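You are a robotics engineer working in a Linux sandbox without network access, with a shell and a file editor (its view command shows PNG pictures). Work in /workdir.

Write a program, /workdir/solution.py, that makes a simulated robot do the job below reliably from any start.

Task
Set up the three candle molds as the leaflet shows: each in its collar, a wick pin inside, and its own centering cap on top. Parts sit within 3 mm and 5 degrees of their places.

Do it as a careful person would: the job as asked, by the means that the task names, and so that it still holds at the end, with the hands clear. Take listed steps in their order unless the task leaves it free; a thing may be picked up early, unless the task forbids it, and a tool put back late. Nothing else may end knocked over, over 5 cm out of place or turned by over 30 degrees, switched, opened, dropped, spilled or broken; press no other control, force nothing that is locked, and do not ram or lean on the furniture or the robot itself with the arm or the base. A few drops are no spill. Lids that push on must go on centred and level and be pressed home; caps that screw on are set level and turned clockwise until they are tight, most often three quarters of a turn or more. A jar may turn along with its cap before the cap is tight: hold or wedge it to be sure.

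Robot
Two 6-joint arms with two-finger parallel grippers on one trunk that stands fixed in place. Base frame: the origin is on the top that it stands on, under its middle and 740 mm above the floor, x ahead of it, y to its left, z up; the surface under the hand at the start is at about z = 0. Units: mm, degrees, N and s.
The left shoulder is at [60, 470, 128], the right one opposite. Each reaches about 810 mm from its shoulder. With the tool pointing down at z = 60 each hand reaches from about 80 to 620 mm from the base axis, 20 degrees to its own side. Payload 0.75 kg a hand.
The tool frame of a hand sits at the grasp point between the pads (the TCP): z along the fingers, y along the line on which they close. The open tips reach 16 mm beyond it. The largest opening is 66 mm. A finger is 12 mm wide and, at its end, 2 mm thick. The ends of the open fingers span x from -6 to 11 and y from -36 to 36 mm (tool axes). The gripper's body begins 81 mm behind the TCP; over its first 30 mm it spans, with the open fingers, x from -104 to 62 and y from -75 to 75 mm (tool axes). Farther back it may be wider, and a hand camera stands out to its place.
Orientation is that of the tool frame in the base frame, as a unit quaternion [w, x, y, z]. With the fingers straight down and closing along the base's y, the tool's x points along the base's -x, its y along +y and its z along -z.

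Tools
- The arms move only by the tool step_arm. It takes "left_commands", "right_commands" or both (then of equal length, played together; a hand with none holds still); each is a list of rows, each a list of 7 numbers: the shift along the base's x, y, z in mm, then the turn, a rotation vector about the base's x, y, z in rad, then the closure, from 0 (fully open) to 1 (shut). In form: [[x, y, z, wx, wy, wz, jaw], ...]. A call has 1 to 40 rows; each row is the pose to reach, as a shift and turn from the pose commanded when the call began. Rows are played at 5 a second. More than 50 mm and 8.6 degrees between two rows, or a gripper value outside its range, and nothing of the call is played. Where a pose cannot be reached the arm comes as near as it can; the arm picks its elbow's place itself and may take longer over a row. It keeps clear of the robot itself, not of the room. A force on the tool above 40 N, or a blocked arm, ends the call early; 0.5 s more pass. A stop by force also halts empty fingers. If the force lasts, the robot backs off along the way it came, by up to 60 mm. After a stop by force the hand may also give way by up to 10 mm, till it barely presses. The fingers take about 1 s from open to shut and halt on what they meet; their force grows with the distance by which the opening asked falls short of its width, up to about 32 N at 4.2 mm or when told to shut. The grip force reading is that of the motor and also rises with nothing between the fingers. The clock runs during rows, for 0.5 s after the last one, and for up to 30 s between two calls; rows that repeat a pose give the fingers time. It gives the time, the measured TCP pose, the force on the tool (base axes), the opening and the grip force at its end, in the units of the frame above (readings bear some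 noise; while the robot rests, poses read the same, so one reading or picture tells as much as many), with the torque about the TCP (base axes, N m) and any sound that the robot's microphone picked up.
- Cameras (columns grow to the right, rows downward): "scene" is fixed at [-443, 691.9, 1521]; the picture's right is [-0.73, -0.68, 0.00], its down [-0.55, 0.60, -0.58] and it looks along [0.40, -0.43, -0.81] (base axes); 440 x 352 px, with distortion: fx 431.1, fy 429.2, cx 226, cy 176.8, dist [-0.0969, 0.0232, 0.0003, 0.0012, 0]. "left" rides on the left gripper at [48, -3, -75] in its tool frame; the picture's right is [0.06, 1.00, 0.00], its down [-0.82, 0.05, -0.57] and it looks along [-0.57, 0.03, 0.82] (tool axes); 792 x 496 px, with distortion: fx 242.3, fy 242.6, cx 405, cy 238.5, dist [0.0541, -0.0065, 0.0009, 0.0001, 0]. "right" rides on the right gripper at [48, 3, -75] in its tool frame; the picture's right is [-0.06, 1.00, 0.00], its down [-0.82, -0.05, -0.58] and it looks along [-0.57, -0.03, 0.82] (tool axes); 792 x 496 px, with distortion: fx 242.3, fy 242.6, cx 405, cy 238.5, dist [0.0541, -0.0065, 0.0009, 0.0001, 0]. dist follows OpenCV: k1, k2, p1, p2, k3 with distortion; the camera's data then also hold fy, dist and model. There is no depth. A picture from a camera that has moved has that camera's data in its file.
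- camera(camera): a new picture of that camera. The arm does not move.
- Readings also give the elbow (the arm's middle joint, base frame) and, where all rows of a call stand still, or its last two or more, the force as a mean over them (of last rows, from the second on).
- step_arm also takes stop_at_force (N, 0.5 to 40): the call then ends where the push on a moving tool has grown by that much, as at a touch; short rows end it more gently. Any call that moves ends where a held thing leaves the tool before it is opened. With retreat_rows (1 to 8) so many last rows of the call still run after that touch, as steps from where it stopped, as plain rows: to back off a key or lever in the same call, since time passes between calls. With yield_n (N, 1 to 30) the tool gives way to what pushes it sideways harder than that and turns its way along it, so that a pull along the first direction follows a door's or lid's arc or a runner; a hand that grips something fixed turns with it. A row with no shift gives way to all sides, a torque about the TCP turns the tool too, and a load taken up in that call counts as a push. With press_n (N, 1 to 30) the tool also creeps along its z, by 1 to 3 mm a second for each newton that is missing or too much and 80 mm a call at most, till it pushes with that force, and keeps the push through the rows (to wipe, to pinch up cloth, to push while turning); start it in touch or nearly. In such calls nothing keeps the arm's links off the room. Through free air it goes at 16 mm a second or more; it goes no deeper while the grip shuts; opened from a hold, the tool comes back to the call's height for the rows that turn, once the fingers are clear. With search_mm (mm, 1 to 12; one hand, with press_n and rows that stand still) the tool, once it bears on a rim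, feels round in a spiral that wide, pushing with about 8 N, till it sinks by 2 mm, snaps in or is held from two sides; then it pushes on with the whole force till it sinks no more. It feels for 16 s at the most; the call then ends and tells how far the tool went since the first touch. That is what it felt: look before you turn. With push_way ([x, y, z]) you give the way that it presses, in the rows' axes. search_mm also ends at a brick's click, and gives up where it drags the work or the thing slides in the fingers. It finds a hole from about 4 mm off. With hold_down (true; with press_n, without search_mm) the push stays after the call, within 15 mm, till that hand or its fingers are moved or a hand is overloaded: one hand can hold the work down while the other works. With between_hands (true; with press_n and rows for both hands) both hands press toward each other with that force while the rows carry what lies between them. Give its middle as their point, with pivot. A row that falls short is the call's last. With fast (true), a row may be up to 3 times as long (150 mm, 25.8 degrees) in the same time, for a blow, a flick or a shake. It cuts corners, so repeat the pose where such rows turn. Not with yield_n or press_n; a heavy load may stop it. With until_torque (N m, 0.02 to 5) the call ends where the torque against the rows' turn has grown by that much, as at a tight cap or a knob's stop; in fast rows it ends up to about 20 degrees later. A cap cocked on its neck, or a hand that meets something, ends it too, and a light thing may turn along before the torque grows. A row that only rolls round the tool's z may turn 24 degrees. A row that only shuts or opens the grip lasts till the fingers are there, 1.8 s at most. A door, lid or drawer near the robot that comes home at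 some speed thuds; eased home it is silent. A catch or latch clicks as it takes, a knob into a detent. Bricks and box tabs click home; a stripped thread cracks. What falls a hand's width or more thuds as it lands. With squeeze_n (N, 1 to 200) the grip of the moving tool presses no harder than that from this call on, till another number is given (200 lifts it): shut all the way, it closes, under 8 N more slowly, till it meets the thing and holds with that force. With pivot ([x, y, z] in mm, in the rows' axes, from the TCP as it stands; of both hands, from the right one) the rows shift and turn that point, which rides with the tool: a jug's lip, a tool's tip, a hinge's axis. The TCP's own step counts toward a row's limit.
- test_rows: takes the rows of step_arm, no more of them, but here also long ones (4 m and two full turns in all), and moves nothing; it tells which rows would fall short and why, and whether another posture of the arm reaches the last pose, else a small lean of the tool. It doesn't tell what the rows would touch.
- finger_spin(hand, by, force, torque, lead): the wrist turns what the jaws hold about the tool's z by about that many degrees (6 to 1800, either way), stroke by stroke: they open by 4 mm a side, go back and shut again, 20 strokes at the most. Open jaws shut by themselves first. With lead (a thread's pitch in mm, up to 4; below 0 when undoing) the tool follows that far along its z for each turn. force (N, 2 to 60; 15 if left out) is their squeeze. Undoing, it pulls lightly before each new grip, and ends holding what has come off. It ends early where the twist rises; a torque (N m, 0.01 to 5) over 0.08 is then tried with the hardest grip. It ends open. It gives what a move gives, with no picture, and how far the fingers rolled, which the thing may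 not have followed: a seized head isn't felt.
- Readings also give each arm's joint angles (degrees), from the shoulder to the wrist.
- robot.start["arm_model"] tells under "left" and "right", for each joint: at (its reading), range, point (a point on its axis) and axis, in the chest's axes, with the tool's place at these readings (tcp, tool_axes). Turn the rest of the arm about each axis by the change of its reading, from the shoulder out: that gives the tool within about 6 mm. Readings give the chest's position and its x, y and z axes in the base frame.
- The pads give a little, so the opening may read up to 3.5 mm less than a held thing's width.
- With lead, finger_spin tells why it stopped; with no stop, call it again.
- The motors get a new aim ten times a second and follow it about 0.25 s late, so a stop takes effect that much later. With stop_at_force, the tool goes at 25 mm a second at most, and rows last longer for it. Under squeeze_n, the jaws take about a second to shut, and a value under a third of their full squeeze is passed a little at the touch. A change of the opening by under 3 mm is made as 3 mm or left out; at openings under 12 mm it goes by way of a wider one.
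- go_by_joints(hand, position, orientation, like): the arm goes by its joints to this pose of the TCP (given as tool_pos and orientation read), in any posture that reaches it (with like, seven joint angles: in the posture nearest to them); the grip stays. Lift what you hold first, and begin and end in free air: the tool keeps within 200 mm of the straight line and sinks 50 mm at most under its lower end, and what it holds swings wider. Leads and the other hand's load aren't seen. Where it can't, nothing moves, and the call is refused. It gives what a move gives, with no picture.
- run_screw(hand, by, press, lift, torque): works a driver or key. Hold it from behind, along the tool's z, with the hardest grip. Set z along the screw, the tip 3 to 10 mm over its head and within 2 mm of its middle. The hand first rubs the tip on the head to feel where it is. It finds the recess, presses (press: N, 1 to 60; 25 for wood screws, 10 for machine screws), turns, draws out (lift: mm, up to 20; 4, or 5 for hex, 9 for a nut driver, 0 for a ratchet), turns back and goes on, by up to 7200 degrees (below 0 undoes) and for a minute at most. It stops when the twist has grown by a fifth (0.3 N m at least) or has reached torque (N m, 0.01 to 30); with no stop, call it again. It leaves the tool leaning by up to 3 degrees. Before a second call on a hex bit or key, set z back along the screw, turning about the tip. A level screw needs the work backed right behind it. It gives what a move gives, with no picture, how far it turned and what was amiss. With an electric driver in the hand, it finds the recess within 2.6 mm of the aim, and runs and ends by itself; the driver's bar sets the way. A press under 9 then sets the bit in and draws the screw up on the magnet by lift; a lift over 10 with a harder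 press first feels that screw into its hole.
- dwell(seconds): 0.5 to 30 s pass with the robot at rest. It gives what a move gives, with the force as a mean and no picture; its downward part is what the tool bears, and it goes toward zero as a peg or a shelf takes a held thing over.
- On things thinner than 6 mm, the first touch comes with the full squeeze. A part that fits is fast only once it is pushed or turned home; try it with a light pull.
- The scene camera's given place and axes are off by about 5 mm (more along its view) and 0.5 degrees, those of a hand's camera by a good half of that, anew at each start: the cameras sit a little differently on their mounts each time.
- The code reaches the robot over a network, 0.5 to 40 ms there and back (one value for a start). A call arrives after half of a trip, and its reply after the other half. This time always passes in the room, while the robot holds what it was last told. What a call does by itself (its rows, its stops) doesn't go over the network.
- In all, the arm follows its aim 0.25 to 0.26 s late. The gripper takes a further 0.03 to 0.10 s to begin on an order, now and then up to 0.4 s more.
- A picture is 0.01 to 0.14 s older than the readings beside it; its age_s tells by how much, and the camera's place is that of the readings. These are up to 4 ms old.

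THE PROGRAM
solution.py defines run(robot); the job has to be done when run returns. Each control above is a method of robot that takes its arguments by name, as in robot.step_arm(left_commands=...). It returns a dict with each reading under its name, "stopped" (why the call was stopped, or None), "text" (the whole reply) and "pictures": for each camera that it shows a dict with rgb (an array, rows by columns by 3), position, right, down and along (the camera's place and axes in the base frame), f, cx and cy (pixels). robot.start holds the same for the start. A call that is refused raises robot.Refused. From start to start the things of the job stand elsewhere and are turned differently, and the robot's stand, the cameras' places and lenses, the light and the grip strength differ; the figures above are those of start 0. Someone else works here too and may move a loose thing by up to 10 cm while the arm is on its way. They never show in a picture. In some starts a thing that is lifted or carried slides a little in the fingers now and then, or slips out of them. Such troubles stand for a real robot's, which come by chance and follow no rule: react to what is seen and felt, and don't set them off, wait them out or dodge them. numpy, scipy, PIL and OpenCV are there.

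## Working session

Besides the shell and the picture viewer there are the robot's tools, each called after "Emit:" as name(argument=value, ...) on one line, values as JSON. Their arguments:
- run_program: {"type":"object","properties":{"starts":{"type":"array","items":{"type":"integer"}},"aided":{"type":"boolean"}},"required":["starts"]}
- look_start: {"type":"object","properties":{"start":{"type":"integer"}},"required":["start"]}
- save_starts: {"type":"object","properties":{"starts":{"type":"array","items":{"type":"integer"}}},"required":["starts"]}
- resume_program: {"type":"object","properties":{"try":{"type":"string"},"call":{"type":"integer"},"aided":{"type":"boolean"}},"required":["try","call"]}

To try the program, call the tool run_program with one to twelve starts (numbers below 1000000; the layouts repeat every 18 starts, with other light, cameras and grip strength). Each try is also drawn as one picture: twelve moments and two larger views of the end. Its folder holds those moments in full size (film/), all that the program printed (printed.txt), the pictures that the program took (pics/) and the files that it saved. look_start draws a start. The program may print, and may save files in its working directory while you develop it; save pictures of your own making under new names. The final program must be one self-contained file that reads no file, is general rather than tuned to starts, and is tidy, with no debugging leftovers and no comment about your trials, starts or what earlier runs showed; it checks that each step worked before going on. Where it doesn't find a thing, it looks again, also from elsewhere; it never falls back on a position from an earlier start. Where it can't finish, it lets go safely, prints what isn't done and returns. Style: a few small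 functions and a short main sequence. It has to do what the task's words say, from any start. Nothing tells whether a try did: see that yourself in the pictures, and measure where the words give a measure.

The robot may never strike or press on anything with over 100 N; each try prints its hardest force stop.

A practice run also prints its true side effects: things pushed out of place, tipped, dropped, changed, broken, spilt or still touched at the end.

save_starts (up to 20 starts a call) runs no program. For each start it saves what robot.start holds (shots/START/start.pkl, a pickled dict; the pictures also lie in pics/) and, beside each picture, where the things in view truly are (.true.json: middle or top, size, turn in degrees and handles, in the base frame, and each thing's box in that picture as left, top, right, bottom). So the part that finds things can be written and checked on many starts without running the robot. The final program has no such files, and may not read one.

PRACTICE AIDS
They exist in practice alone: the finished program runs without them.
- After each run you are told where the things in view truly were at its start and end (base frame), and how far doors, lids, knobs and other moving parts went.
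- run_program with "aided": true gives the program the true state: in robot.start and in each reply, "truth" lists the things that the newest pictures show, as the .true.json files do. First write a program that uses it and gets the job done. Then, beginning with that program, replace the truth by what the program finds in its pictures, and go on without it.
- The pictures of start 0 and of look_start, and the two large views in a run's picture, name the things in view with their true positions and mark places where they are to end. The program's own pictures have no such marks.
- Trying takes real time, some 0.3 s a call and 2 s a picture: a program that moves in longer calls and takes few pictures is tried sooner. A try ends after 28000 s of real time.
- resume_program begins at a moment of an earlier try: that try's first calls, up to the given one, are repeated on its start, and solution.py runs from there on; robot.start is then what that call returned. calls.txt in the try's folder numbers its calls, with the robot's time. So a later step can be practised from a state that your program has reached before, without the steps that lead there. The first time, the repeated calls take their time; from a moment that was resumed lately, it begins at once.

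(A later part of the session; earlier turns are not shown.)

```bash
cd /workdir; grep -h gbj runs/014*/log.txt | head -8; cat runs/014_start28/log.txt | tail -16
```

```text
gbj 0.8 None [-0.5   0.3  -9.7   0.69  0.57 -0.11] [ 0.01  0.36 -1.31  0.04  0.77 -0.1 ]
gbj 1.6 None [-0.8  -0.8  -5.6  -0.34  0.46 -0.  ] [ 0.03  0.01 -1.07 -0.02  0.51  0.03]
gbj 0.8 None [-0.6   1.   -7.    0.8   0.57 -0.  ] [ 0.01  0.33 -0.9  -0.07  0.25  0.  ]
gbj 1.5 None [-0.7  -1.1  -7.8  -0.69  0.69  0.11] [ 0.02  0.41 -0.94  0.06  0.38  0.14]
gbj 0.8 None [-1.4  -0.4  -7.3   0.11  0.8   0.  ] [ 0.14  0.18 -1.19 -0.11  0.57  0.13]
gbj 1.5 None [-1.    0.1  -5.4  -0.34  0.69 -0.  ] [-0.14  0.26 -0.76  0.1   0.26 -0.13]
gbj 0.8 None [-0.8   0.4  -3.9   0.34  0.57  0.  ] [-0.01 -0.01 -0.81  0.07  0.13  0.01]
gbj 1.8 None [  2.09   3.81 -25.1   -2.29   1.49   0.11] [-0.05  2.97  0.39  0.02 -0.16  0.07]
left survey [ 0.4   1.19 -0.82  0.18  0.09  0.28] [ 1.  1. -1.  1.  1.  1.] -2.8
left survey [-0.23  0.26 -0.69 -0.16  0.13 -0.09] [-1. -1. -1. -1.  1.  1.] -4.1
left survey [-0.    1.99  0.64 -0.06 -0.36  0.2 ] [-1.  1.  1. -1. -1. -1.] 2.2
left survey [ 0.01  0.23 -0.61 -0.12  0.34 -0.03] [ 1. -1. -1. -1.  1.  1.] -4.5
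left survey [-0.21  0.46 -0.56 -0.    0.1   0.1 ] [-1. -1. -1. -1.  1. -1.] 0.4
left survey [-0.1   1.68  0.41  0.17  0.13  0.15] [-1.  1.  1.  1. -1.  1.] 2.3
left plate [ 0.15  0.3  -0.72  0.02 -0.2   0.11] [ 1. -1. -1.  1. -1.  1.] -1.7
left plate [ 0.14  2.11  0.21 -0.01 -0.2  -0.34] [ 1.  1.  1. -1. -1. -1.] 1.3
right survey [ 0.07 -0.22 -0.16  0.06  0.19  0.3 ] [-1. -1.  1.  1.  1.  1.] 2.9
right survey [ 0.16  0.15 -0.92 -0.05  0.31 -0.2 ] [ 1. -1. -1. -1.  1. -1.] -5.4
right survey [ 0.3   1.41  0.2   0.15 -0.43  0.04] [ 1.  1.  1.  1. -1. -1.] 4.2
right survey [ 0.06 -0.06 -0.91 -0.36  0.34 -0.03] [ 1. -1. -1. -1.  1. -1.] -4.8
right survey [ 0.22  2.17 -0.39  0.08  0.15  0.09] [ 1.  1. -1. -1.  1. -1.] -1.9
right survey [ 0.24  1.6   0.5   0.01 -0.39  0.11] [ 1.  1.  1.  1. -1. -1.] 3.6
right plate [-0.24 -0.21 -1.77  0.08  0.29  0.12] [-1. -1. -1. -1. -1.  1.] -2.2
right plate [-0.1   0.17 -1.33  0.17  0.63 -0.22] [-1. -1. -1.  1.  1. -1.] -4.6
```

```bash
cd /workdir && ls -la . src tmp old runs | head -120 && cat build.sh
```

```text
.:
total 168
drwxr-xr-x 10 agent agent  4096 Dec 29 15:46 .
drwxr-xr-x 22 root  root   4096 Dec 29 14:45 ..
drwxr-xr-x  2 agent agent  4096 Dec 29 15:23 __pycache__
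-rw-r--r--  1 agent agent  1195 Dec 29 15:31 an1.py
-rw-r--r--  1 agent agent   168 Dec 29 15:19 build.sh
-rw-r--r--  1 agent agent  1625 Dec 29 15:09 cal1.py
-rw-r--r--  1 agent agent   955 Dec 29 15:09 cal2.py
-rw-r--r--  1 agent agent  2578 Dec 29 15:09 cal3.py
-rw-r--r--  1 agent agent  1252 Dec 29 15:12 cal4.py
-rw-r--r--  1 agent agent  1531 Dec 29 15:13 cal5.py
-rw-r--r--  1 agent agent  3304 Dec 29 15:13 cal6.py
-rw-r--r--  1 agent agent  1078 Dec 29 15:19 dev.py
-rw-r--r--  1 agent agent  1790 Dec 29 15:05 devlib.py
-rw-r--r--  1 agent agent   478 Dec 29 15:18 devtools.py
-rw-r--r--  1 agent agent   981 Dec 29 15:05 exp1.py
-rw-r--r--  1 agent agent  1191 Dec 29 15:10 exp2.py
-rw-r--r--  1 agent agent   244 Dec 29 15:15 lay.py
-rw-r--r--  1 agent agent 18809 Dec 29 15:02 layouts.txt
drwxr-xr-x  3 agent agent  4096 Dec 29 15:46 old
drwxr-xr-x  2 agent agent  4096 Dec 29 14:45 pics
-rw-r--r--  1 agent agent  1248 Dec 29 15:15 reach.py
drwxr-xr-x 32 agent agent  4096 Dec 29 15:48 runs
drwxr-xr-x 20 agent agent  4096 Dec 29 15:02 shots
-rw-r--r--  1 agent agent  1812 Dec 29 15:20 show.py
-rw-r--r--  1 agent agent 27577 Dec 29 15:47 solution.py
drwxr-xr-x  2 agent agent  4096 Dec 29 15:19 src
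drwxr-xr-x  3 agent agent  4096 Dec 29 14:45 start0
-rw-r--r--  1 agent agent   927 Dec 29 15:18 t1.py
drwxr-xr-x  2 agent agent  4096 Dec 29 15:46 tmp
-rw-r--r--  1 agent agent  6755 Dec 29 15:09 vis0.py

old:
total 12
drwxr-xr-x  3 agent agent 4096 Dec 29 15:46 .
drwxr-xr-x 10 agent agent 4096 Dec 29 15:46 ..
drwxr-xr-x  2 agent agent 4096 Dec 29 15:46 src_v1

runs:
total 128
drwxr-xr-x 32 agent agent 4096 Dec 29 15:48 .
drwxr-xr-x 10 agent agent 4096 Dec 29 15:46 ..
drwxr-xr-x  3 agent agent 4096 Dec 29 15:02 002_start1
drwxr-xr-x  4 agent agent 4096 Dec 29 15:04 003_start0
drwxr-xr-x  4 agent agent 4096 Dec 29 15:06 004_start1
drwxr-xr-x  4 agent agent 4096 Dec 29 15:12 005_start1
drwxr-xr-x  5 agent agent 4096 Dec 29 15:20 006_start4
drwxr-xr-x  4 agent agent 4096 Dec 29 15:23 007_start4
drwxr-xr-x  5 agent agent 4096 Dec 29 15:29 008_start1
drwxr-xr-x  5 agent agent 4096 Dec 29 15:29 008_start2
drwxr-xr-x  5 agent agent 4096 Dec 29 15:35 009_start5
drwxr-xr-x  5 agent agent 4096 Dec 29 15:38 010_start5
drwxr-xr-x  5 agent agent 4096 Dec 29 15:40 011_start5
drwxr-xr-x  5 agent agent 4096 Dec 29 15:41 012_start5
drwxr-xr-x  4 agent agent 4096 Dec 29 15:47 013_start18
drwxr-xr-x  4 agent agent 4096 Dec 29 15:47 013_start19
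drwxr-xr-x  4 agent agent 4096 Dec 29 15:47 013_start20
drwxr-xr-x  4 agent agent 4096 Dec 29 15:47 013_start21
drwxr-xr-x  4 agent agent 4096 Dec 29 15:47 013_start22
drwxr-xr-x  4 agent agent 4096 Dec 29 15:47 013_start23
drwxr-xr-x  4 agent agent 4096 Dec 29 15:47 013_start24
drwxr-xr-x  4 agent agent 4096 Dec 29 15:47 013_start25
drwxr-xr-x  4 agent agent 4096 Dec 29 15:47 013_start26
drwxr-xr-x  4 agent agent 4096 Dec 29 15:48 014_start27
drwxr-xr-x  4 agent agent 4096 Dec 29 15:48 014_start28
drwxr-xr-x  4 agent agent 4096 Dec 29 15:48 014_start29
drwxr-xr-x  4 agent agent 4096 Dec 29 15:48 014_start30
drwxr-xr-x  4 agent agent 4096 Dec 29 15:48 014_start31
drwxr-xr-x  4 agent agent 4096 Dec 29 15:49 014_start32
drwxr-xr-x  4 agent agent 4096 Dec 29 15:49 014_start33
drwxr-xr-x  4 agent agent 4096 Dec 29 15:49 014_start34
drwxr-xr-x  4 agent agent 4096 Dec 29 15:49 014_start35

src:
total 56
drwxr-xr-x  2 agent agent 4096 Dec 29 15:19 .
drwxr-xr-x 10 agent agent 4096 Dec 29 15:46 ..
-rw-r--r--  1 agent agent 7220 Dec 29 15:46 a_base.py
-rw-r--r--  1 agent agent 9584 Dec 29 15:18 b_vision.py
-rw-r--r--  1 agent agent 8967 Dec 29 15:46 c_arm.py
-rw-r--r--  1 agent agent 4970 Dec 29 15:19 d_plan.py
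-rw-r--r--  1 agent agent 6836 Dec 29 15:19 e_job.py

tmp:
total 8524
drwxr-xr-x  2 agent agent    4096 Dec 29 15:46 .
drwxr-xr-x 10 agent agent    4096 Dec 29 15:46 ..
-rw-r--r--  1 agent agent  204666 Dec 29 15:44 a.png
-rw-r--r--  1 agent agent 2394039 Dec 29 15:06 b.png
-rw-r--r--  1 agent agent    3807 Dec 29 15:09 cal1.pkl
-rw-r--r--  1 agent agent    1351 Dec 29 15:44 cov.py
-rw-r--r--  1 agent agent    1817 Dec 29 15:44 cov2.py
-rw-r--r--  1 agent agent    1774 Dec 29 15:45 cov3.py
-rw-r--r--  1 agent agent    2574 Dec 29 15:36 exp3.py
-rw-r--r--  1 agent agent    1030 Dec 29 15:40 exp4.py
-rw-r--r--  1 agent agent    1806 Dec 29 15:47 exp5.py
-rw-r--r--  1 agent agent     501 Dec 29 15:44 o1
-rw-r--r--  1 agent agent     489 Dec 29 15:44 o2
-rw-r--r--  1 agent agent     388 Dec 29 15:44 o3
-rw-r--r--  1 agent agent     601 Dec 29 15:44 o4
-rw-r--r--  1 agent agent 3111878 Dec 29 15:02 scenes0.png
-rw-r--r--  1 agent agent 2961101 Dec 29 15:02 scenes1.png
cat src/a_base.py src/b_vision.py src/c_arm.py src/d_plan.py src/e_job.py > solution.py
[ "$1" = final ] || cat dev.py >> solution.py
python3 -m py_compile solution.py
```

```bash
cd /workdir && cat src/a_base.py src/b_vision.py
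```

```text
"""Set up three candle molds: molds into their collars, wick pins into the molds, caps on top.

Parts are found by colour, then measured by fitting their edges in the hand cameras' pictures.
Each fit also corrects the arm's joint readings, which steer the last millimetres.
Lengths are in mm and angles in degrees. Poses are 4 x 4 matrices.
"""
from dataclasses import dataclass, field
from itertools import product

import cv2
import numpy as np
from numpy.linalg import inv, norm
from scipy.ndimage import gaussian_filter1d
from scipy.spatial.transform import Rotation


class Trouble(Exception):
    """A step did not work."""


# ---------------------------------------------------------------- poses

def pose(place=(0, 0, 0), turn=(0, 0, 0)):
    """The pose at a place, turned by a rotation vector."""
    matrix = np.eye(4)
    matrix[:3, :3] = cv2.Rodrigues(np.radians(np.array(turn, float)))[0]
    matrix[:3, 3] = place
    return matrix


def from_axes(place, axes):
    matrix = pose(place)
    matrix[:3, :3] = Rotation.from_matrix(np.transpose(axes)).as_matrix()
    return matrix


def spin(yaw):
    return pose(turn=(0, 0, yaw))


def rise(height):
    return pose((0, 0, height))


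def nudge(step):
    return pose(step[:3], step[3:])


def as_step(matrix):
    return np.r_[matrix[:3, 3], Rotation.from_matrix(matrix[:3, :3]).as_rotvec(degrees=True)]


def gap(start, end):
    """Shift and turn from one pose to another, in base axes."""
    return np.r_[end[:3, 3] - start[:3, 3], as_step(end @ inv(start))[3:]]


def shifted(start, step):
    """The pose that a shift and turn, in base axes, leads to."""
    return pose(start[:3, 3] + step[:3], step[3:]) @ pose(-start[:3, 3]) @ start


def apply(matrix, points):
    return np.asarray(points, float) @ matrix[:3, :3].T + matrix[:3, 3]


def heading(matrix):
    return np.degrees(np.arctan2(matrix[1, 0], matrix[0, 0]))


def lean(matrix):
    """The angle between a pose's z axis and the vertical."""
    return np.degrees(np.arccos(np.clip(matrix[2, 2], -1, 1)))


def wrap(angle, period=360):
    return (angle + period / 2) % period - period / 2


# ---------------------------------------------------------------- the parts

SIDES = {"round": 24, "square": 4, "hexagon": 6}
COLLAR_X = {"round": -100, "square": 0, "hexagon": 100}
WIDTH = {"mold": 46, "pin": 38, "cap": 55}
HEIGHT = {"plate": 21, "mold": 66, "pin": 101, "cap": 16}
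FACE_Z = {"plate": 12, "mold": 66, "pin": 1, "cap": 16}
PLATE_SIZE = np.array([149.3, 49.4, 10])
ROD = 3.5
FINGER_EDGES = np.array([[[4.3, 0, 16.5], [-1.7, 0, 16.6]],
                         [[-1.7, 0, 16.6], [-25.7, 6.65, -49]],
                         [[8, 2.2, 16.6], [16.5, 19.8, -25.1]]])
FINGER_HULL = np.array([[8, 0, 16.6], [8, 2.5, 16.6], [-1.7, 0, 16.6], [16.5, 19.8, -25.1],
                        [24, 8, -48], [24, 70, -48], [-10, 70, -66], [-34, 8.5, -72]])


@dataclass(eq=False)
class Thing:
    """A part, with its origin in the middle of its underside."""
    kind: str
    shape: str = "round"
    pose: np.ndarray = None
    seat: str = None

    def __str__(self):
        return f"{self.shape} {self.kind}" if self.kind in ("mold", "cap") else self.kind


def ring(shape, width, z, x=0):
    """The corners of a level outline that measures `width` across its flats."""
    count = SIDES[shape]
    angles = (np.arange(count) + 0.5 * (shape == "square")) * 2 * np.pi / count
    radius = width / 2 / np.cos(np.pi / count * (0.8 if shape == "round" else 1))
    return np.c_[x + radius * np.cos(angles), radius * np.sin(angles), np.full(count, z)]


def plate_corners(z, margin=0):
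    corners = np.array([[1, 1], [-1, 1], [-1, -1], [1, -1]]) * (PLATE_SIZE[:2] + margin)
    return np.c_[corners, np.full(4, z)]


def loop(corners):
    return np.stack([corners, np.roll(corners, -1, 0)], 1)


def facing(corners, eye):
    """Which walls of an upright prism face the eye."""
    side = np.roll(corners, -1, 0) - corners
    return side[:, 1] * (eye[0] - corners[:, 0]) > side[:, 0] * (eye[1] - corners[:, 1])


def prism(shape, width, low, high, eye, x=0):
    """The outer edges of an upright prism that the eye sees."""
    bottom, top = ring(shape, width, low, x), ring(shape, width, high, x)
    front = facing(bottom, eye)
    upright = front ^ np.roll(front, 1) if shape == "round" else front | np.roll(front, 1)
    return [loop(top), loop(bottom)[front], np.stack([bottom, top], 1)[upright]]


def far_side(corners, eye):
    return loop(corners)[~facing(corners, eye)]


def plate_edges(_, eye):
    foot = plate_corners(0)
    edges = [far_side(plate_corners(PLATE_SIZE[2]), eye), loop(foot)[facing(foot, eye)]]
    for shape, x in COLLAR_X.items():
        edges += prism(shape, 58.2, 10, 21, eye, x)
        edges += [loop(ring(shape, 50.8, 21, x)), far_side(ring(shape, 47.1, 10, x), eye)]
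    return edges


def mold_edges(shape, eye):
    return prism(shape, 46, 0, 66, eye) + [loop(ring(shape, 40.9, 66))]


def pin_edges(_, eye):
    across = np.array([-eye[1], eye[0], 0]) / max(norm(eye[:2]), 1e-6)
    profile = [(ROD / 2, 6), (ROD / 2, 93), (0.5, 101)]
    flanks = [np.array([side * r * across + (0, 0, z) for r, z in profile]) for side in (-1, 1)]
    foot = ring("round", 38, 0)
    return [far_side(foot + (0, 0, 2), eye), loop(foot)[facing(foot, eye)]] + [
        loop(flank)[:2] for flank in flanks]


def cap_edges(shape, eye):
    spoke = np.array([[[9, y, 16], [18, y, 16]] for y in (-1.5, 1.5)])
    angles = range(30, 360, 60) if shape == "hexagon" else range(0, 360, 90)
    return prism(shape, 54.8, 0, 16, eye) + [apply(spin(angle), spoke) for angle in angles] + [
        loop(ring(shape, 39, 16)), far_side(ring(shape, 39, 10), eye),
        loop(ring("round", 15, 16)), loop(ring("round", 4.7, 16)[::3])]


def both_fingers(points, opening):
    return [(points + (0, opening / 2, 0)) * (1, side, 1) for side in (-1, 1)]


EDGES = {"plate": plate_edges, "mold": mold_edges, "pin": pin_edges, "cap": cap_edges,
         "fingers": lambda opening, eye: both_fingers(FINGER_EDGES, opening)}


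def edge_points(thing, eye, spacing):
    """Points along the edges of a thing that the eye sees, and the edges' directions."""
    edges = np.concatenate(EDGES[thing.kind](thing.shape, eye))
    spans = edges[:, 1] - edges[:, 0]
    lengths = norm(spans, axis=1)
    counts = np.maximum(np.rint(lengths / (spacing * np.where(lengths > 95, 2, 1))), 1).astype(int)
    owner = np.repeat(np.arange(len(edges)), counts)
    shares = (np.arange(len(owner)) - (np.cumsum(counts) - counts)[owner] + 0.5) / counts[owner]
    return edges[owner, 0] + shares[:, None] * spans[owner], (spans / lengths[:, None])[owner]


def hulls(thing):
    """Convex point sets, in the base frame, that enclose a thing."""
    if thing.kind == "plate":
        sets = [np.r_[plate_corners(0), plate_corners(21)]]
    elif thing.kind == "pin":
        sets = [np.r_[ring("round", width, 0), ring("round", width, z)]
                for width, z in ((38, 2), (ROD, 101))]
    else:
        sets = [np.concatenate([ring(thing.shape, WIDTH[thing.kind], z)
                                for z in (0, HEIGHT[thing.kind])])]
    return [apply(thing.pose, points) for points in sets]


# ---------------------------------------------------------------- seeing

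def sample(image, pixels):
    pixels = np.clip(pixels, -1e4, 1e4).astype(np.float32)
    return cv2.remap(image, pixels[..., 0], pixels[..., 1], cv2.INTER_LINEAR)


def ramp(value, low, high):
    return np.clip((value - low) / (high - low), 0, 1)


class View:
    """One picture of a hand camera, its colours taken relative to the table's."""

    def __init__(self, hand, shot):
        self.hand, self.shot = hand, shot
        self.joints, self.opening = hand.joints, hand.opening
        rgb = cv2.GaussianBlur(shot["rgb"].astype(np.float32), (0, 0), 0.8) + 4
        red, green, blue = np.moveaxis(rgb, 2, 0)
        yellow = (blue < 0.75 * green) & (abs(np.log(red / green) - 0.12) < 0.2) & (green > 70)
        table = np.median(rgb[yellow], axis=0) if yellow.sum() > 500 else np.array([190, 170, 100])
        self.rgb = rgb / table.astype(np.float32)
        rgb *= 170 / table[1]
        self.slopes = [cv2.Sobel(rgb, -1, *axis, scale=1 / 8) for axis in ((1, 0), (0, 1))]

    @property
    def pose(self):
        return self.hand.true_pose(self.joints) @ self.hand.eye

    def project(self, points):
        """The pixels of points that are given in the camera's frame."""
        shot = self.shot
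        k1, k2, p1, p2 = shot["dist"][:4]
        depth = np.maximum(points[..., 2], 1e-2)
        x, y = points[..., 0] / depth, points[..., 1] / depth
        square = np.minimum(x * x + y * y, 5)
        gain = 1 + k1 * square + k2 * square ** 2 + 2 * p1 * np.clip(y, -3, 3) + 2 * p2 * np.clip(x, -3, 3)
        return np.stack([shot["f"] * (x * gain + p2 * square) + shot["cx"],
                         shot["fy"] * (y * gain + p1 * square) + shot["cy"]], -1)

    def clear(self, things=(), fingers=True):
        """A mask of the pixels that neither the fingers nor these things cover."""
        sets = [apply(inv(self.pose), points) for thing in things for points in hulls(thing)]
        if fingers:
            sets += [apply(inv(self.hand.eye), points)
                     for points in both_fingers(FINGER_HULL, self.opening)]
        mask = np.ones(self.rgb.shape[:2], np.float32)
        for points in sets:
            if points[:, 2].min() > 1:
                pixels = np.clip(self.project(points), -9000, 9000).astype(np.int32)
                cv2.fillConvexPoly(mask, cv2.convexHull(pixels), 0)
        return cv2.erode(mask, np.ones((7, 7)), borderValue=0)

    def colour(self, thing):
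        """Per pixel: 1 for the thing's colour, -1 for the table's, else 0."""
        red, green, blue = np.moveaxis(np.log(self.rgb), 2, 0)
        warm, cool = red - green, blue - green
        table = ramp(np.hypot(warm, cool), 0.33, 0.2) * ramp(green, -1.3, -0.9)
        own = {"square": ramp(warm, 0.25, 0.45), "hexagon": ramp(warm, -0.28, -0.45),
               "round": ramp(cool, 0.2, 0.35) * ramp(abs(warm + 0.1), 0.32, 0.2)}[thing.shape]
        if thing.shape == "round":
            own = own * (ramp(green, -0.45, -0.15) if thing.kind == "cap" else ramp(green, -1.8, -1.4))
        return own - table


def stencil(thing, yaw, cell):
    """Weights on a level grid: positive on the thing's top face and negative beside it."""
    if thing.kind == "plate":
        layers = [(plate_corners(0, 24), -1), (plate_corners(0, 4), 0), (plate_corners(0), 1)]
    else:
        width = WIDTH[thing.kind]
        rings = [(width + 16, -1), (width + 3, 0), (width, 1)] + [(39, 0)] * (thing.kind == "cap")
        layers = [(ring(thing.shape, size, 0), weight) for size, weight in rings]
    half = int(norm(layers[0][0], axis=1).max() / cell) + 1
    grid = np.zeros((2 * half + 1, 2 * half + 1), np.float32)
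    for corners, weight in layers:
        cells = apply(spin(yaw), corners)[:, :2] / cell + half
        cv2.fillConvexPoly(grid, np.rint(cells * 16).astype(np.int32), weight, shift=4)
    return (grid > 0) / np.float32(2 * (grid > 0).sum()) - (grid < 0) / np.float32(2 * (grid < 0).sum())


def candidates(view, thing, middle, span, count):
    """The places on the table, near `middle`, whose colours look most like the thing."""
    cell = 4 if thing.kind == "plate" else 1.5
    xs, ys = (np.arange(centre - span, centre + span, cell) for centre in middle[:2])
    plane = np.stack(np.broadcast_arrays(xs, ys[:, None], FACE_Z[thing.kind]), -1)
    top = sample(view.colour(thing) * view.clear(), view.project(apply(inv(view.pose), plane)))
    period = 180 if thing.kind == "plate" else {"round": 1, "square": 90, "hexagon": 60}[thing.shape]
    yaws = np.arange(0, period, 5 if thing.kind == "plate" else 7.5)
    scores = np.array([cv2.filter2D(top, -1, stencil(thing, yaw, cell), borderType=cv2.BORDER_CONSTANT)
                       for yaw in yaws])
    best, found = scores.max(0), []
    while len(found) < count and best.max() > 0.4:
        row, column = np.unravel_index(best.argmax(), best.shape)
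        place = pose((xs[column], ys[row], 0), (0, 0, yaws[scores[:, row, column].argmax()]))
        found.append((float(best[row, column]), place))
        cv2.circle(best, (int(column), int(row)), int((150 if thing.kind == "plate" else 35) / cell), 0, -1)
    return found


def trace(view, thing, frame, mask, spacing):
    """The thing's unhidden edge pixels, their normals and their motion along these per step.

    `frame` is the pose, in the camera's frame, of the middle of the thing's top face.
    """
    face = rise(FACE_Z.get(thing.kind, 0))
    points, directions = edge_points(thing, (face @ inv(frame))[:3, 3], spacing)
    points = points - face[:3, 3]
    pixels = view.project(apply(frame, points))
    along = view.project(apply(frame, points + 0.1 * directions)) - pixels
    normals = along[:, ::-1] * (-1, 1) / (norm(along, axis=1, keepdims=True) + 1e-9)
    moved = view.project(np.array([apply(frame @ nudge(step), points) for step in np.eye(6) / 100]))
    motion = 100 * ((moved - pixels) * normals).sum(2).T
    seen = (sample(mask, pixels[None])[0] > 0.9) & (norm(along, axis=1) > 0.015)
    return pixels[seen], normals[seen], motion[seen], seen.mean()


def strength(view, pixels, normals, offsets, mask):
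    """How strong an edge of the right direction is at these offsets from each pixel."""
    spots = pixels[:, None] + offsets[:, None] * normals[:, None]
    dx, dy = (sample(slope, spots) for slope in view.slopes)
    nx, ny = normals[:, 0, None, None], normals[:, 1, None, None]
    across, along = norm(dx * nx + dy * ny, axis=2), norm(dy * nx - dx * ny, axis=2)
    return np.maximum(across - along, 0) * sample(mask, spots)


def search(view, thing, frame, mask, doubt, rng):
    """A cross-entropy search, within the doubt, for the pose that lies on the most edges."""
    pixels, normals, motion, _ = trace(view, thing, frame, mask, 5 if thing.kind == "plate" else 2)
    if len(pixels) < 20:
        return frame
    reach = int(np.clip(3 * np.percentile(norm(motion * doubt, axis=1), 90), 6, 60))
    edges = strength(view, pixels, normals, np.arange(-reach, reach + 0.1, 0.5), mask)
    edges = edges / (edges + 8)
    mean, spread = np.zeros(6), np.diag(doubt ** 2)
    for _ in range(11):
        blur = np.median(np.sqrt((motion @ spread * motion).sum(1)))
        soft = gaussian_filter1d(edges, max(blur / 2, 0.5), axis=1, mode="constant")
        soft[:, [0, -1]] = 0
        steps = rng.multivariate_normal(mean, spread, 800)
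        columns = np.clip(2 * (steps @ motion.T + reach) + 0.5, 0, 4 * reach).astype(int)
        scores = soft[np.arange(len(soft)), columns].sum(1) - ((steps / doubt) ** 2).sum(1)
        elite = steps[np.argsort(-scores)[:40]]
        mean, spread = elite.mean(0), 0.7 * np.cov(elite.T) + 0.3 * spread
    return frame @ nudge(mean)


def polish(view, thing, frame, mask, guess, doubt):
    """Robust least squares on the nearest edges; also gives the share of edges that fit."""
    prior = np.diag(2 / doubt ** 2)
    for reach in (2.5, 2, 1.5, 1.5):
        pixels, normals, motion, seen = trace(view, thing, frame, mask, 3 if thing.kind == "plate" else 1.5)
        if len(pixels) < 30:
            return frame, 0
        offsets = np.arange(-reach, reach + 0.1, 0.125)
        edges = strength(view, pixels, normals, offsets, mask)
        errors, peaks = offsets[edges.argmax(1)], edges.max(1)
        trust = (abs(errors) < reach) * peaks ** 2 / (peaks ** 2 + 16)
        drift, step = as_step(inv(guess) @ frame), np.zeros(6)
        for _ in range(4):
            weights = trust / (1 + ((errors - motion @ step) / 0.6) ** 2)
            step = np.linalg.solve(motion.T * weights @ motion + prior,
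                                   motion.T * weights @ errors - prior @ drift)
        frame = frame @ nudge(step)
    return frame, weights.mean() * min(1, 3 * seen)


def fit(view, thing, guess, doubt, mask, tries=2):
    """The thing's pose in the base frame as the picture has it, and the fit's quality.

    `doubt` tells how far the guess may be off: sideways, in height, in lean and in yaw.
    """
    doubt = np.array(doubt, float)[[0, 0, 1, 2, 2, 3]]
    face, rng = rise(FACE_Z.get(thing.kind, 0)), np.random.default_rng(0)
    guess = inv(view.pose) @ guess @ face
    results = []
    for _ in range(tries):
        frame = search(view, thing, guess, mask, doubt, rng)
        frame = search(view, thing, frame, mask, np.minimum(doubt, (1, 1, 2, 1, 1, 1.5)), rng)
        results.append(polish(view, thing, frame, mask, guess, doubt))
    frame, quality = max(results, key=lambda result: result[1])
    return view.pose @ frame @ inv(face), quality
```

```bash
cd /workdir && cat src/c_arm.py
```

```text
# ---------------------------------------------------------------- the arms

DOWN = pose(turn=(0, 180, 0))
OPEN = 66
REACH = 596
FRICTION = np.array([0.17, 1.0, 0.45, 0.2, 0.25, 0.25])
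SLACK = np.array([0.12, 0.22, 0.3, 0.1, 0.1, 0.3])
SHAKE = (1, -1, 1, -1, 0.6, -0.6, 0.3, -0.3, 0)


def camera_pose(shot):
    return from_axes(shot["position"], [shot["right"], shot["down"], shot["along"]])


class Hand:
    """One arm, its gripper and its camera.

    `joints` are the six angles as read, `aim` as commanded, and `offsets` what has to be added to
    the reading for the true angles. A joint's command has to be ahead of it by `bias`, and by
    `band` more in the `way` it turns, to overcome its friction. `grip` is the tool's pose in the
    frame of the `load`.
    """

    def __init__(self, robot, name):
        self.robot, self.name, self.side = robot, name, 1 if name == "left" else -1
        model, start = robot.start["arm_model"][name], robot.start
        marks = np.array([model["point"][1], model["point"][3], model["point"][5], model["tcp"]])
        self.shoulder = marks[0] + start["chest position"]
        self.upper, self.fore, self.tool = norm(np.diff(marks, axis=0), axis=1)
        tool = from_axes(start[name + "_tool_pos"], model["tool_axes"])
        self.mount = self.eye = inv(tool) @ camera_pose(start["pictures"][name])
        self.joints = self.aim = self.inverse(tool)
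        self.opening, self.jaw, self.push = start[name + "_width"], 0.0, 0.0
        self.offsets, self.bias, self.way, self.band = np.zeros(6), np.zeros(6), np.zeros(6), FRICTION
        self.load = self.grip = None

    def forward(self, joints):
        azimuth, lift, bend = joints[:3]
        wrist = pose()
        wrist[:3, :3] = Rotation.from_euler("XYX", joints[3:], degrees=True).as_matrix()
        return (pose(self.shoulder, (0, 0, azimuth)) @ pose(turn=(0, -lift, 0))
                @ pose((self.upper, 0, 0), (0, bend, 0)) @ pose((self.fore, 0, 0)) @ wrist
                @ pose((self.tool, 0, 0), (0, 90, 0)))

    def stretch(self, tool):
        """From the shoulder to the wrist."""
        return tool[:3, 3] - self.tool * tool[:3, 2] - self.shoulder

    def inverse(self, tool):
        x, y, z = reach = self.stretch(tool)
        cosine = (reach @ reach - self.upper ** 2 - self.fore ** 2) / (2 * self.upper * self.fore)
        bend = np.arccos(np.clip(cosine, -1, 0.999))
        lift = np.arctan2(z, np.hypot(x, y)) + np.arctan2(self.fore * np.sin(bend),
                                                         self.upper + self.fore * np.cos(bend))
        azimuth, lift, bend = np.degrees([np.arctan2(y, x), lift, bend])
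        wrist = inv(spin(azimuth) @ pose(turn=(0, bend - lift, 0))) @ tool @ pose(turn=(0, -90, 0))
        return np.r_[azimuth, lift, bend, Rotation.from_matrix(wrist[:3, :3]).as_euler("XYX", degrees=True)]

    def true_pose(self, joints):
        return self.forward(joints + self.offsets)

    @property
    def pose(self):
        return self.true_pose(self.joints)

    def drawn_in(self, tool):
        """The tool pose, moved toward the shoulder as far as the arm's reach demands."""
        x, y, z = self.stretch(tool)
        share = min(1, np.sqrt(max(REACH ** 2 - z * z, 1)) / np.hypot(x, y))
        return pose(((share - 1) * x, (share - 1) * y, 0)) @ tool

    def look(self):
        shot = self.robot.camera(camera=self.name)["pictures"][self.name]
        self.joints = self.inverse(camera_pose(shot) @ inv(self.mount))
        return View(self, shot)

    def calibrate_camera(self, view):
        """Find how the camera sits on its mount from the fingers in its picture."""
        fingers = Thing("fingers", view.opening)
        tool, quality = fit(view, fingers, self.true_pose(view.joints), (2.5, 3, 0.25, 0.25),
                            view.clear(fingers=False), tries=5)
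        return quality, inv(tool) @ view.pose

    def read(self, reply):
        w, x, y, z = reply[self.name + "_orientation"]
        turn = Rotation.from_quat((x, y, z, w)).as_rotvec(degrees=True)
        self.joints = self.inverse(pose(reply[self.name + "_tool_pos"], turn))
        self.opening, self.push = reply[self.name + "_width"], reply[self.name + "_wrist_force"][2]

    def play(self, aims):
        """Command these joint angles, one set per row."""
        for first in range(0, len(aims), 36):
            start, part = self.forward(self.aim), aims[first:first + 36]
            steps = [gap(start, self.forward(aim)) for aim in part]
            rows = [[*step[:3].tolist(), *np.radians(step[3:]).tolist(), self.jaw] for step in steps]
            reply = self.robot.step_arm(**{self.name + "_commands": rows})
            self.read(reply)
            self.aim = part[-1]
            if reply["stopped"]:
                self.aim = self.joints
                raise Trouble(f"the {self.name} arm stopped: {reply['stopped']}")

    def follow(self, path):
        """Go through these true tool poses, each joint's command ahead by its friction."""
        aims, reached, aim, way = [], self.joints, self.aim, self.way
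        for tool in path:
            goal = self.inverse(tool) - self.offsets
            moving = abs(goal - reached) > np.where((goal - reached) * way > 0, 0.02, SLACK)
            way = np.where(moving, np.sign(goal - reached), way)
            aim = np.where(moving, goal + self.bias + way * self.band, aim)
            reached = np.where(moving, goal, reached)
            aims.append(aim)
        before = self.joints
        self.play(aims)
        error = np.clip(reached - self.joints, -1.5, 1.5) * (reached != before)
        turned_back = (way != self.way) & (abs(reached - before).max() < 12)
        band = np.clip(self.band + way * error * turned_back / 3, FRICTION / 2, FRICTION * 1.8)
        self.bias, self.band, self.way = self.bias + error - way * (band - self.band), band, way

    def move(self, *goals, pace=8):
        """Ease along straight lines through these tool poses, at up to `pace` mm per row."""
        starts = [self.pose, *goals[:-1]]
        steps = np.array([gap(start, goal) for start, goal in zip(starts, goals)])
        spans = np.maximum(norm(steps[:, :3], axis=1) / pace, norm(steps[:, 3:], axis=1) / min(5, pace / 3))
        marks, count = np.cumsum([0, *(spans + 1e-6)]), int(1.5 * spans.sum()) + 1
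        shares = np.arange(1, count + 1) / count
        places = np.interp(shares ** 2 * (3 - 2 * shares) * marks[-1], marks, range(len(marks)))
        legs = np.minimum(places.astype(int), len(goals) - 1)
        self.follow([shifted(starts[leg], (place - leg) * steps[leg]) for leg, place in zip(legs, places)])

    def settle(self, goal):
        """Go straight to a tool pose, and correct while the readings are well off it."""
        for _ in range(3):
            self.move(goal)
            if norm(gap(self.pose, goal)[:3]) < 2.2:
                break

    def trim(self, point, target, tolerance):
        """Shake the wrist past its stiction until a point of the tool is right over the target."""
        for _ in range(12):
            now = apply(self.pose, point)[:2]
            if norm(target[:2] - now) < tolerance:
                break
            slopes = [apply(self.true_pose(self.joints + step), point)[:2] - now for step in np.eye(6)[3:5]]
            change = np.linalg.solve(np.transpose(slopes), target[:2] - now)
            wrong = np.r_[0, 0, 0, abs(change) * norm(slopes, axis=1) > 0.6 * tolerance, 0]
            goal = self.joints + wrong * np.r_[0, 0, 0, change, 0]
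            self.play([goal + self.bias + swing * wrong for swing in SHAKE])
            self.bias, self.way = self.bias + 0.5 * wrong * (goal - self.joints), np.zeros(6)

    def per_mm(self, tool):
        """The turn of the shoulder alone that lifts the tool by a millimetre."""
        return np.degrees(np.eye(6)[1] / norm((tool[:3, 3] - self.shoulder)[:2]))

    def dip(self, height):
        """Lower the tool to a height by the shoulder alone, which keeps it on its line.

        It ends early where the tool meets something, and gives how far it stays above the height.
        """
        free, aim = 3, self.aim.copy()
        aim[1] = min(aim[1], self.joints[1] + self.bias[1] - 0.7 * self.band[1])
        for _ in range(14):
            before = self.pose[2, 3]
            step = np.clip(before - height, 1.5, 3)
            if before - height < 0.8:
                break
            aim = aim - step * self.per_mm(self.pose)
            self.play([aim])
            if before - self.pose[2, 3] > 0.75 * step:
                free, self.way[1] = min(self.push, free + 1), -1
                self.bias[1] = aim[1] - self.joints[1] + self.band[1]
            elif self.push > free + 5:
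                break
        return self.pose[2, 3] - height

    def set_jaws(self, opening):
        self.jaw = 1 - opening / OPEN
        self.aim = self.joints + self.bias
        self.play([self.aim] * 7)
```

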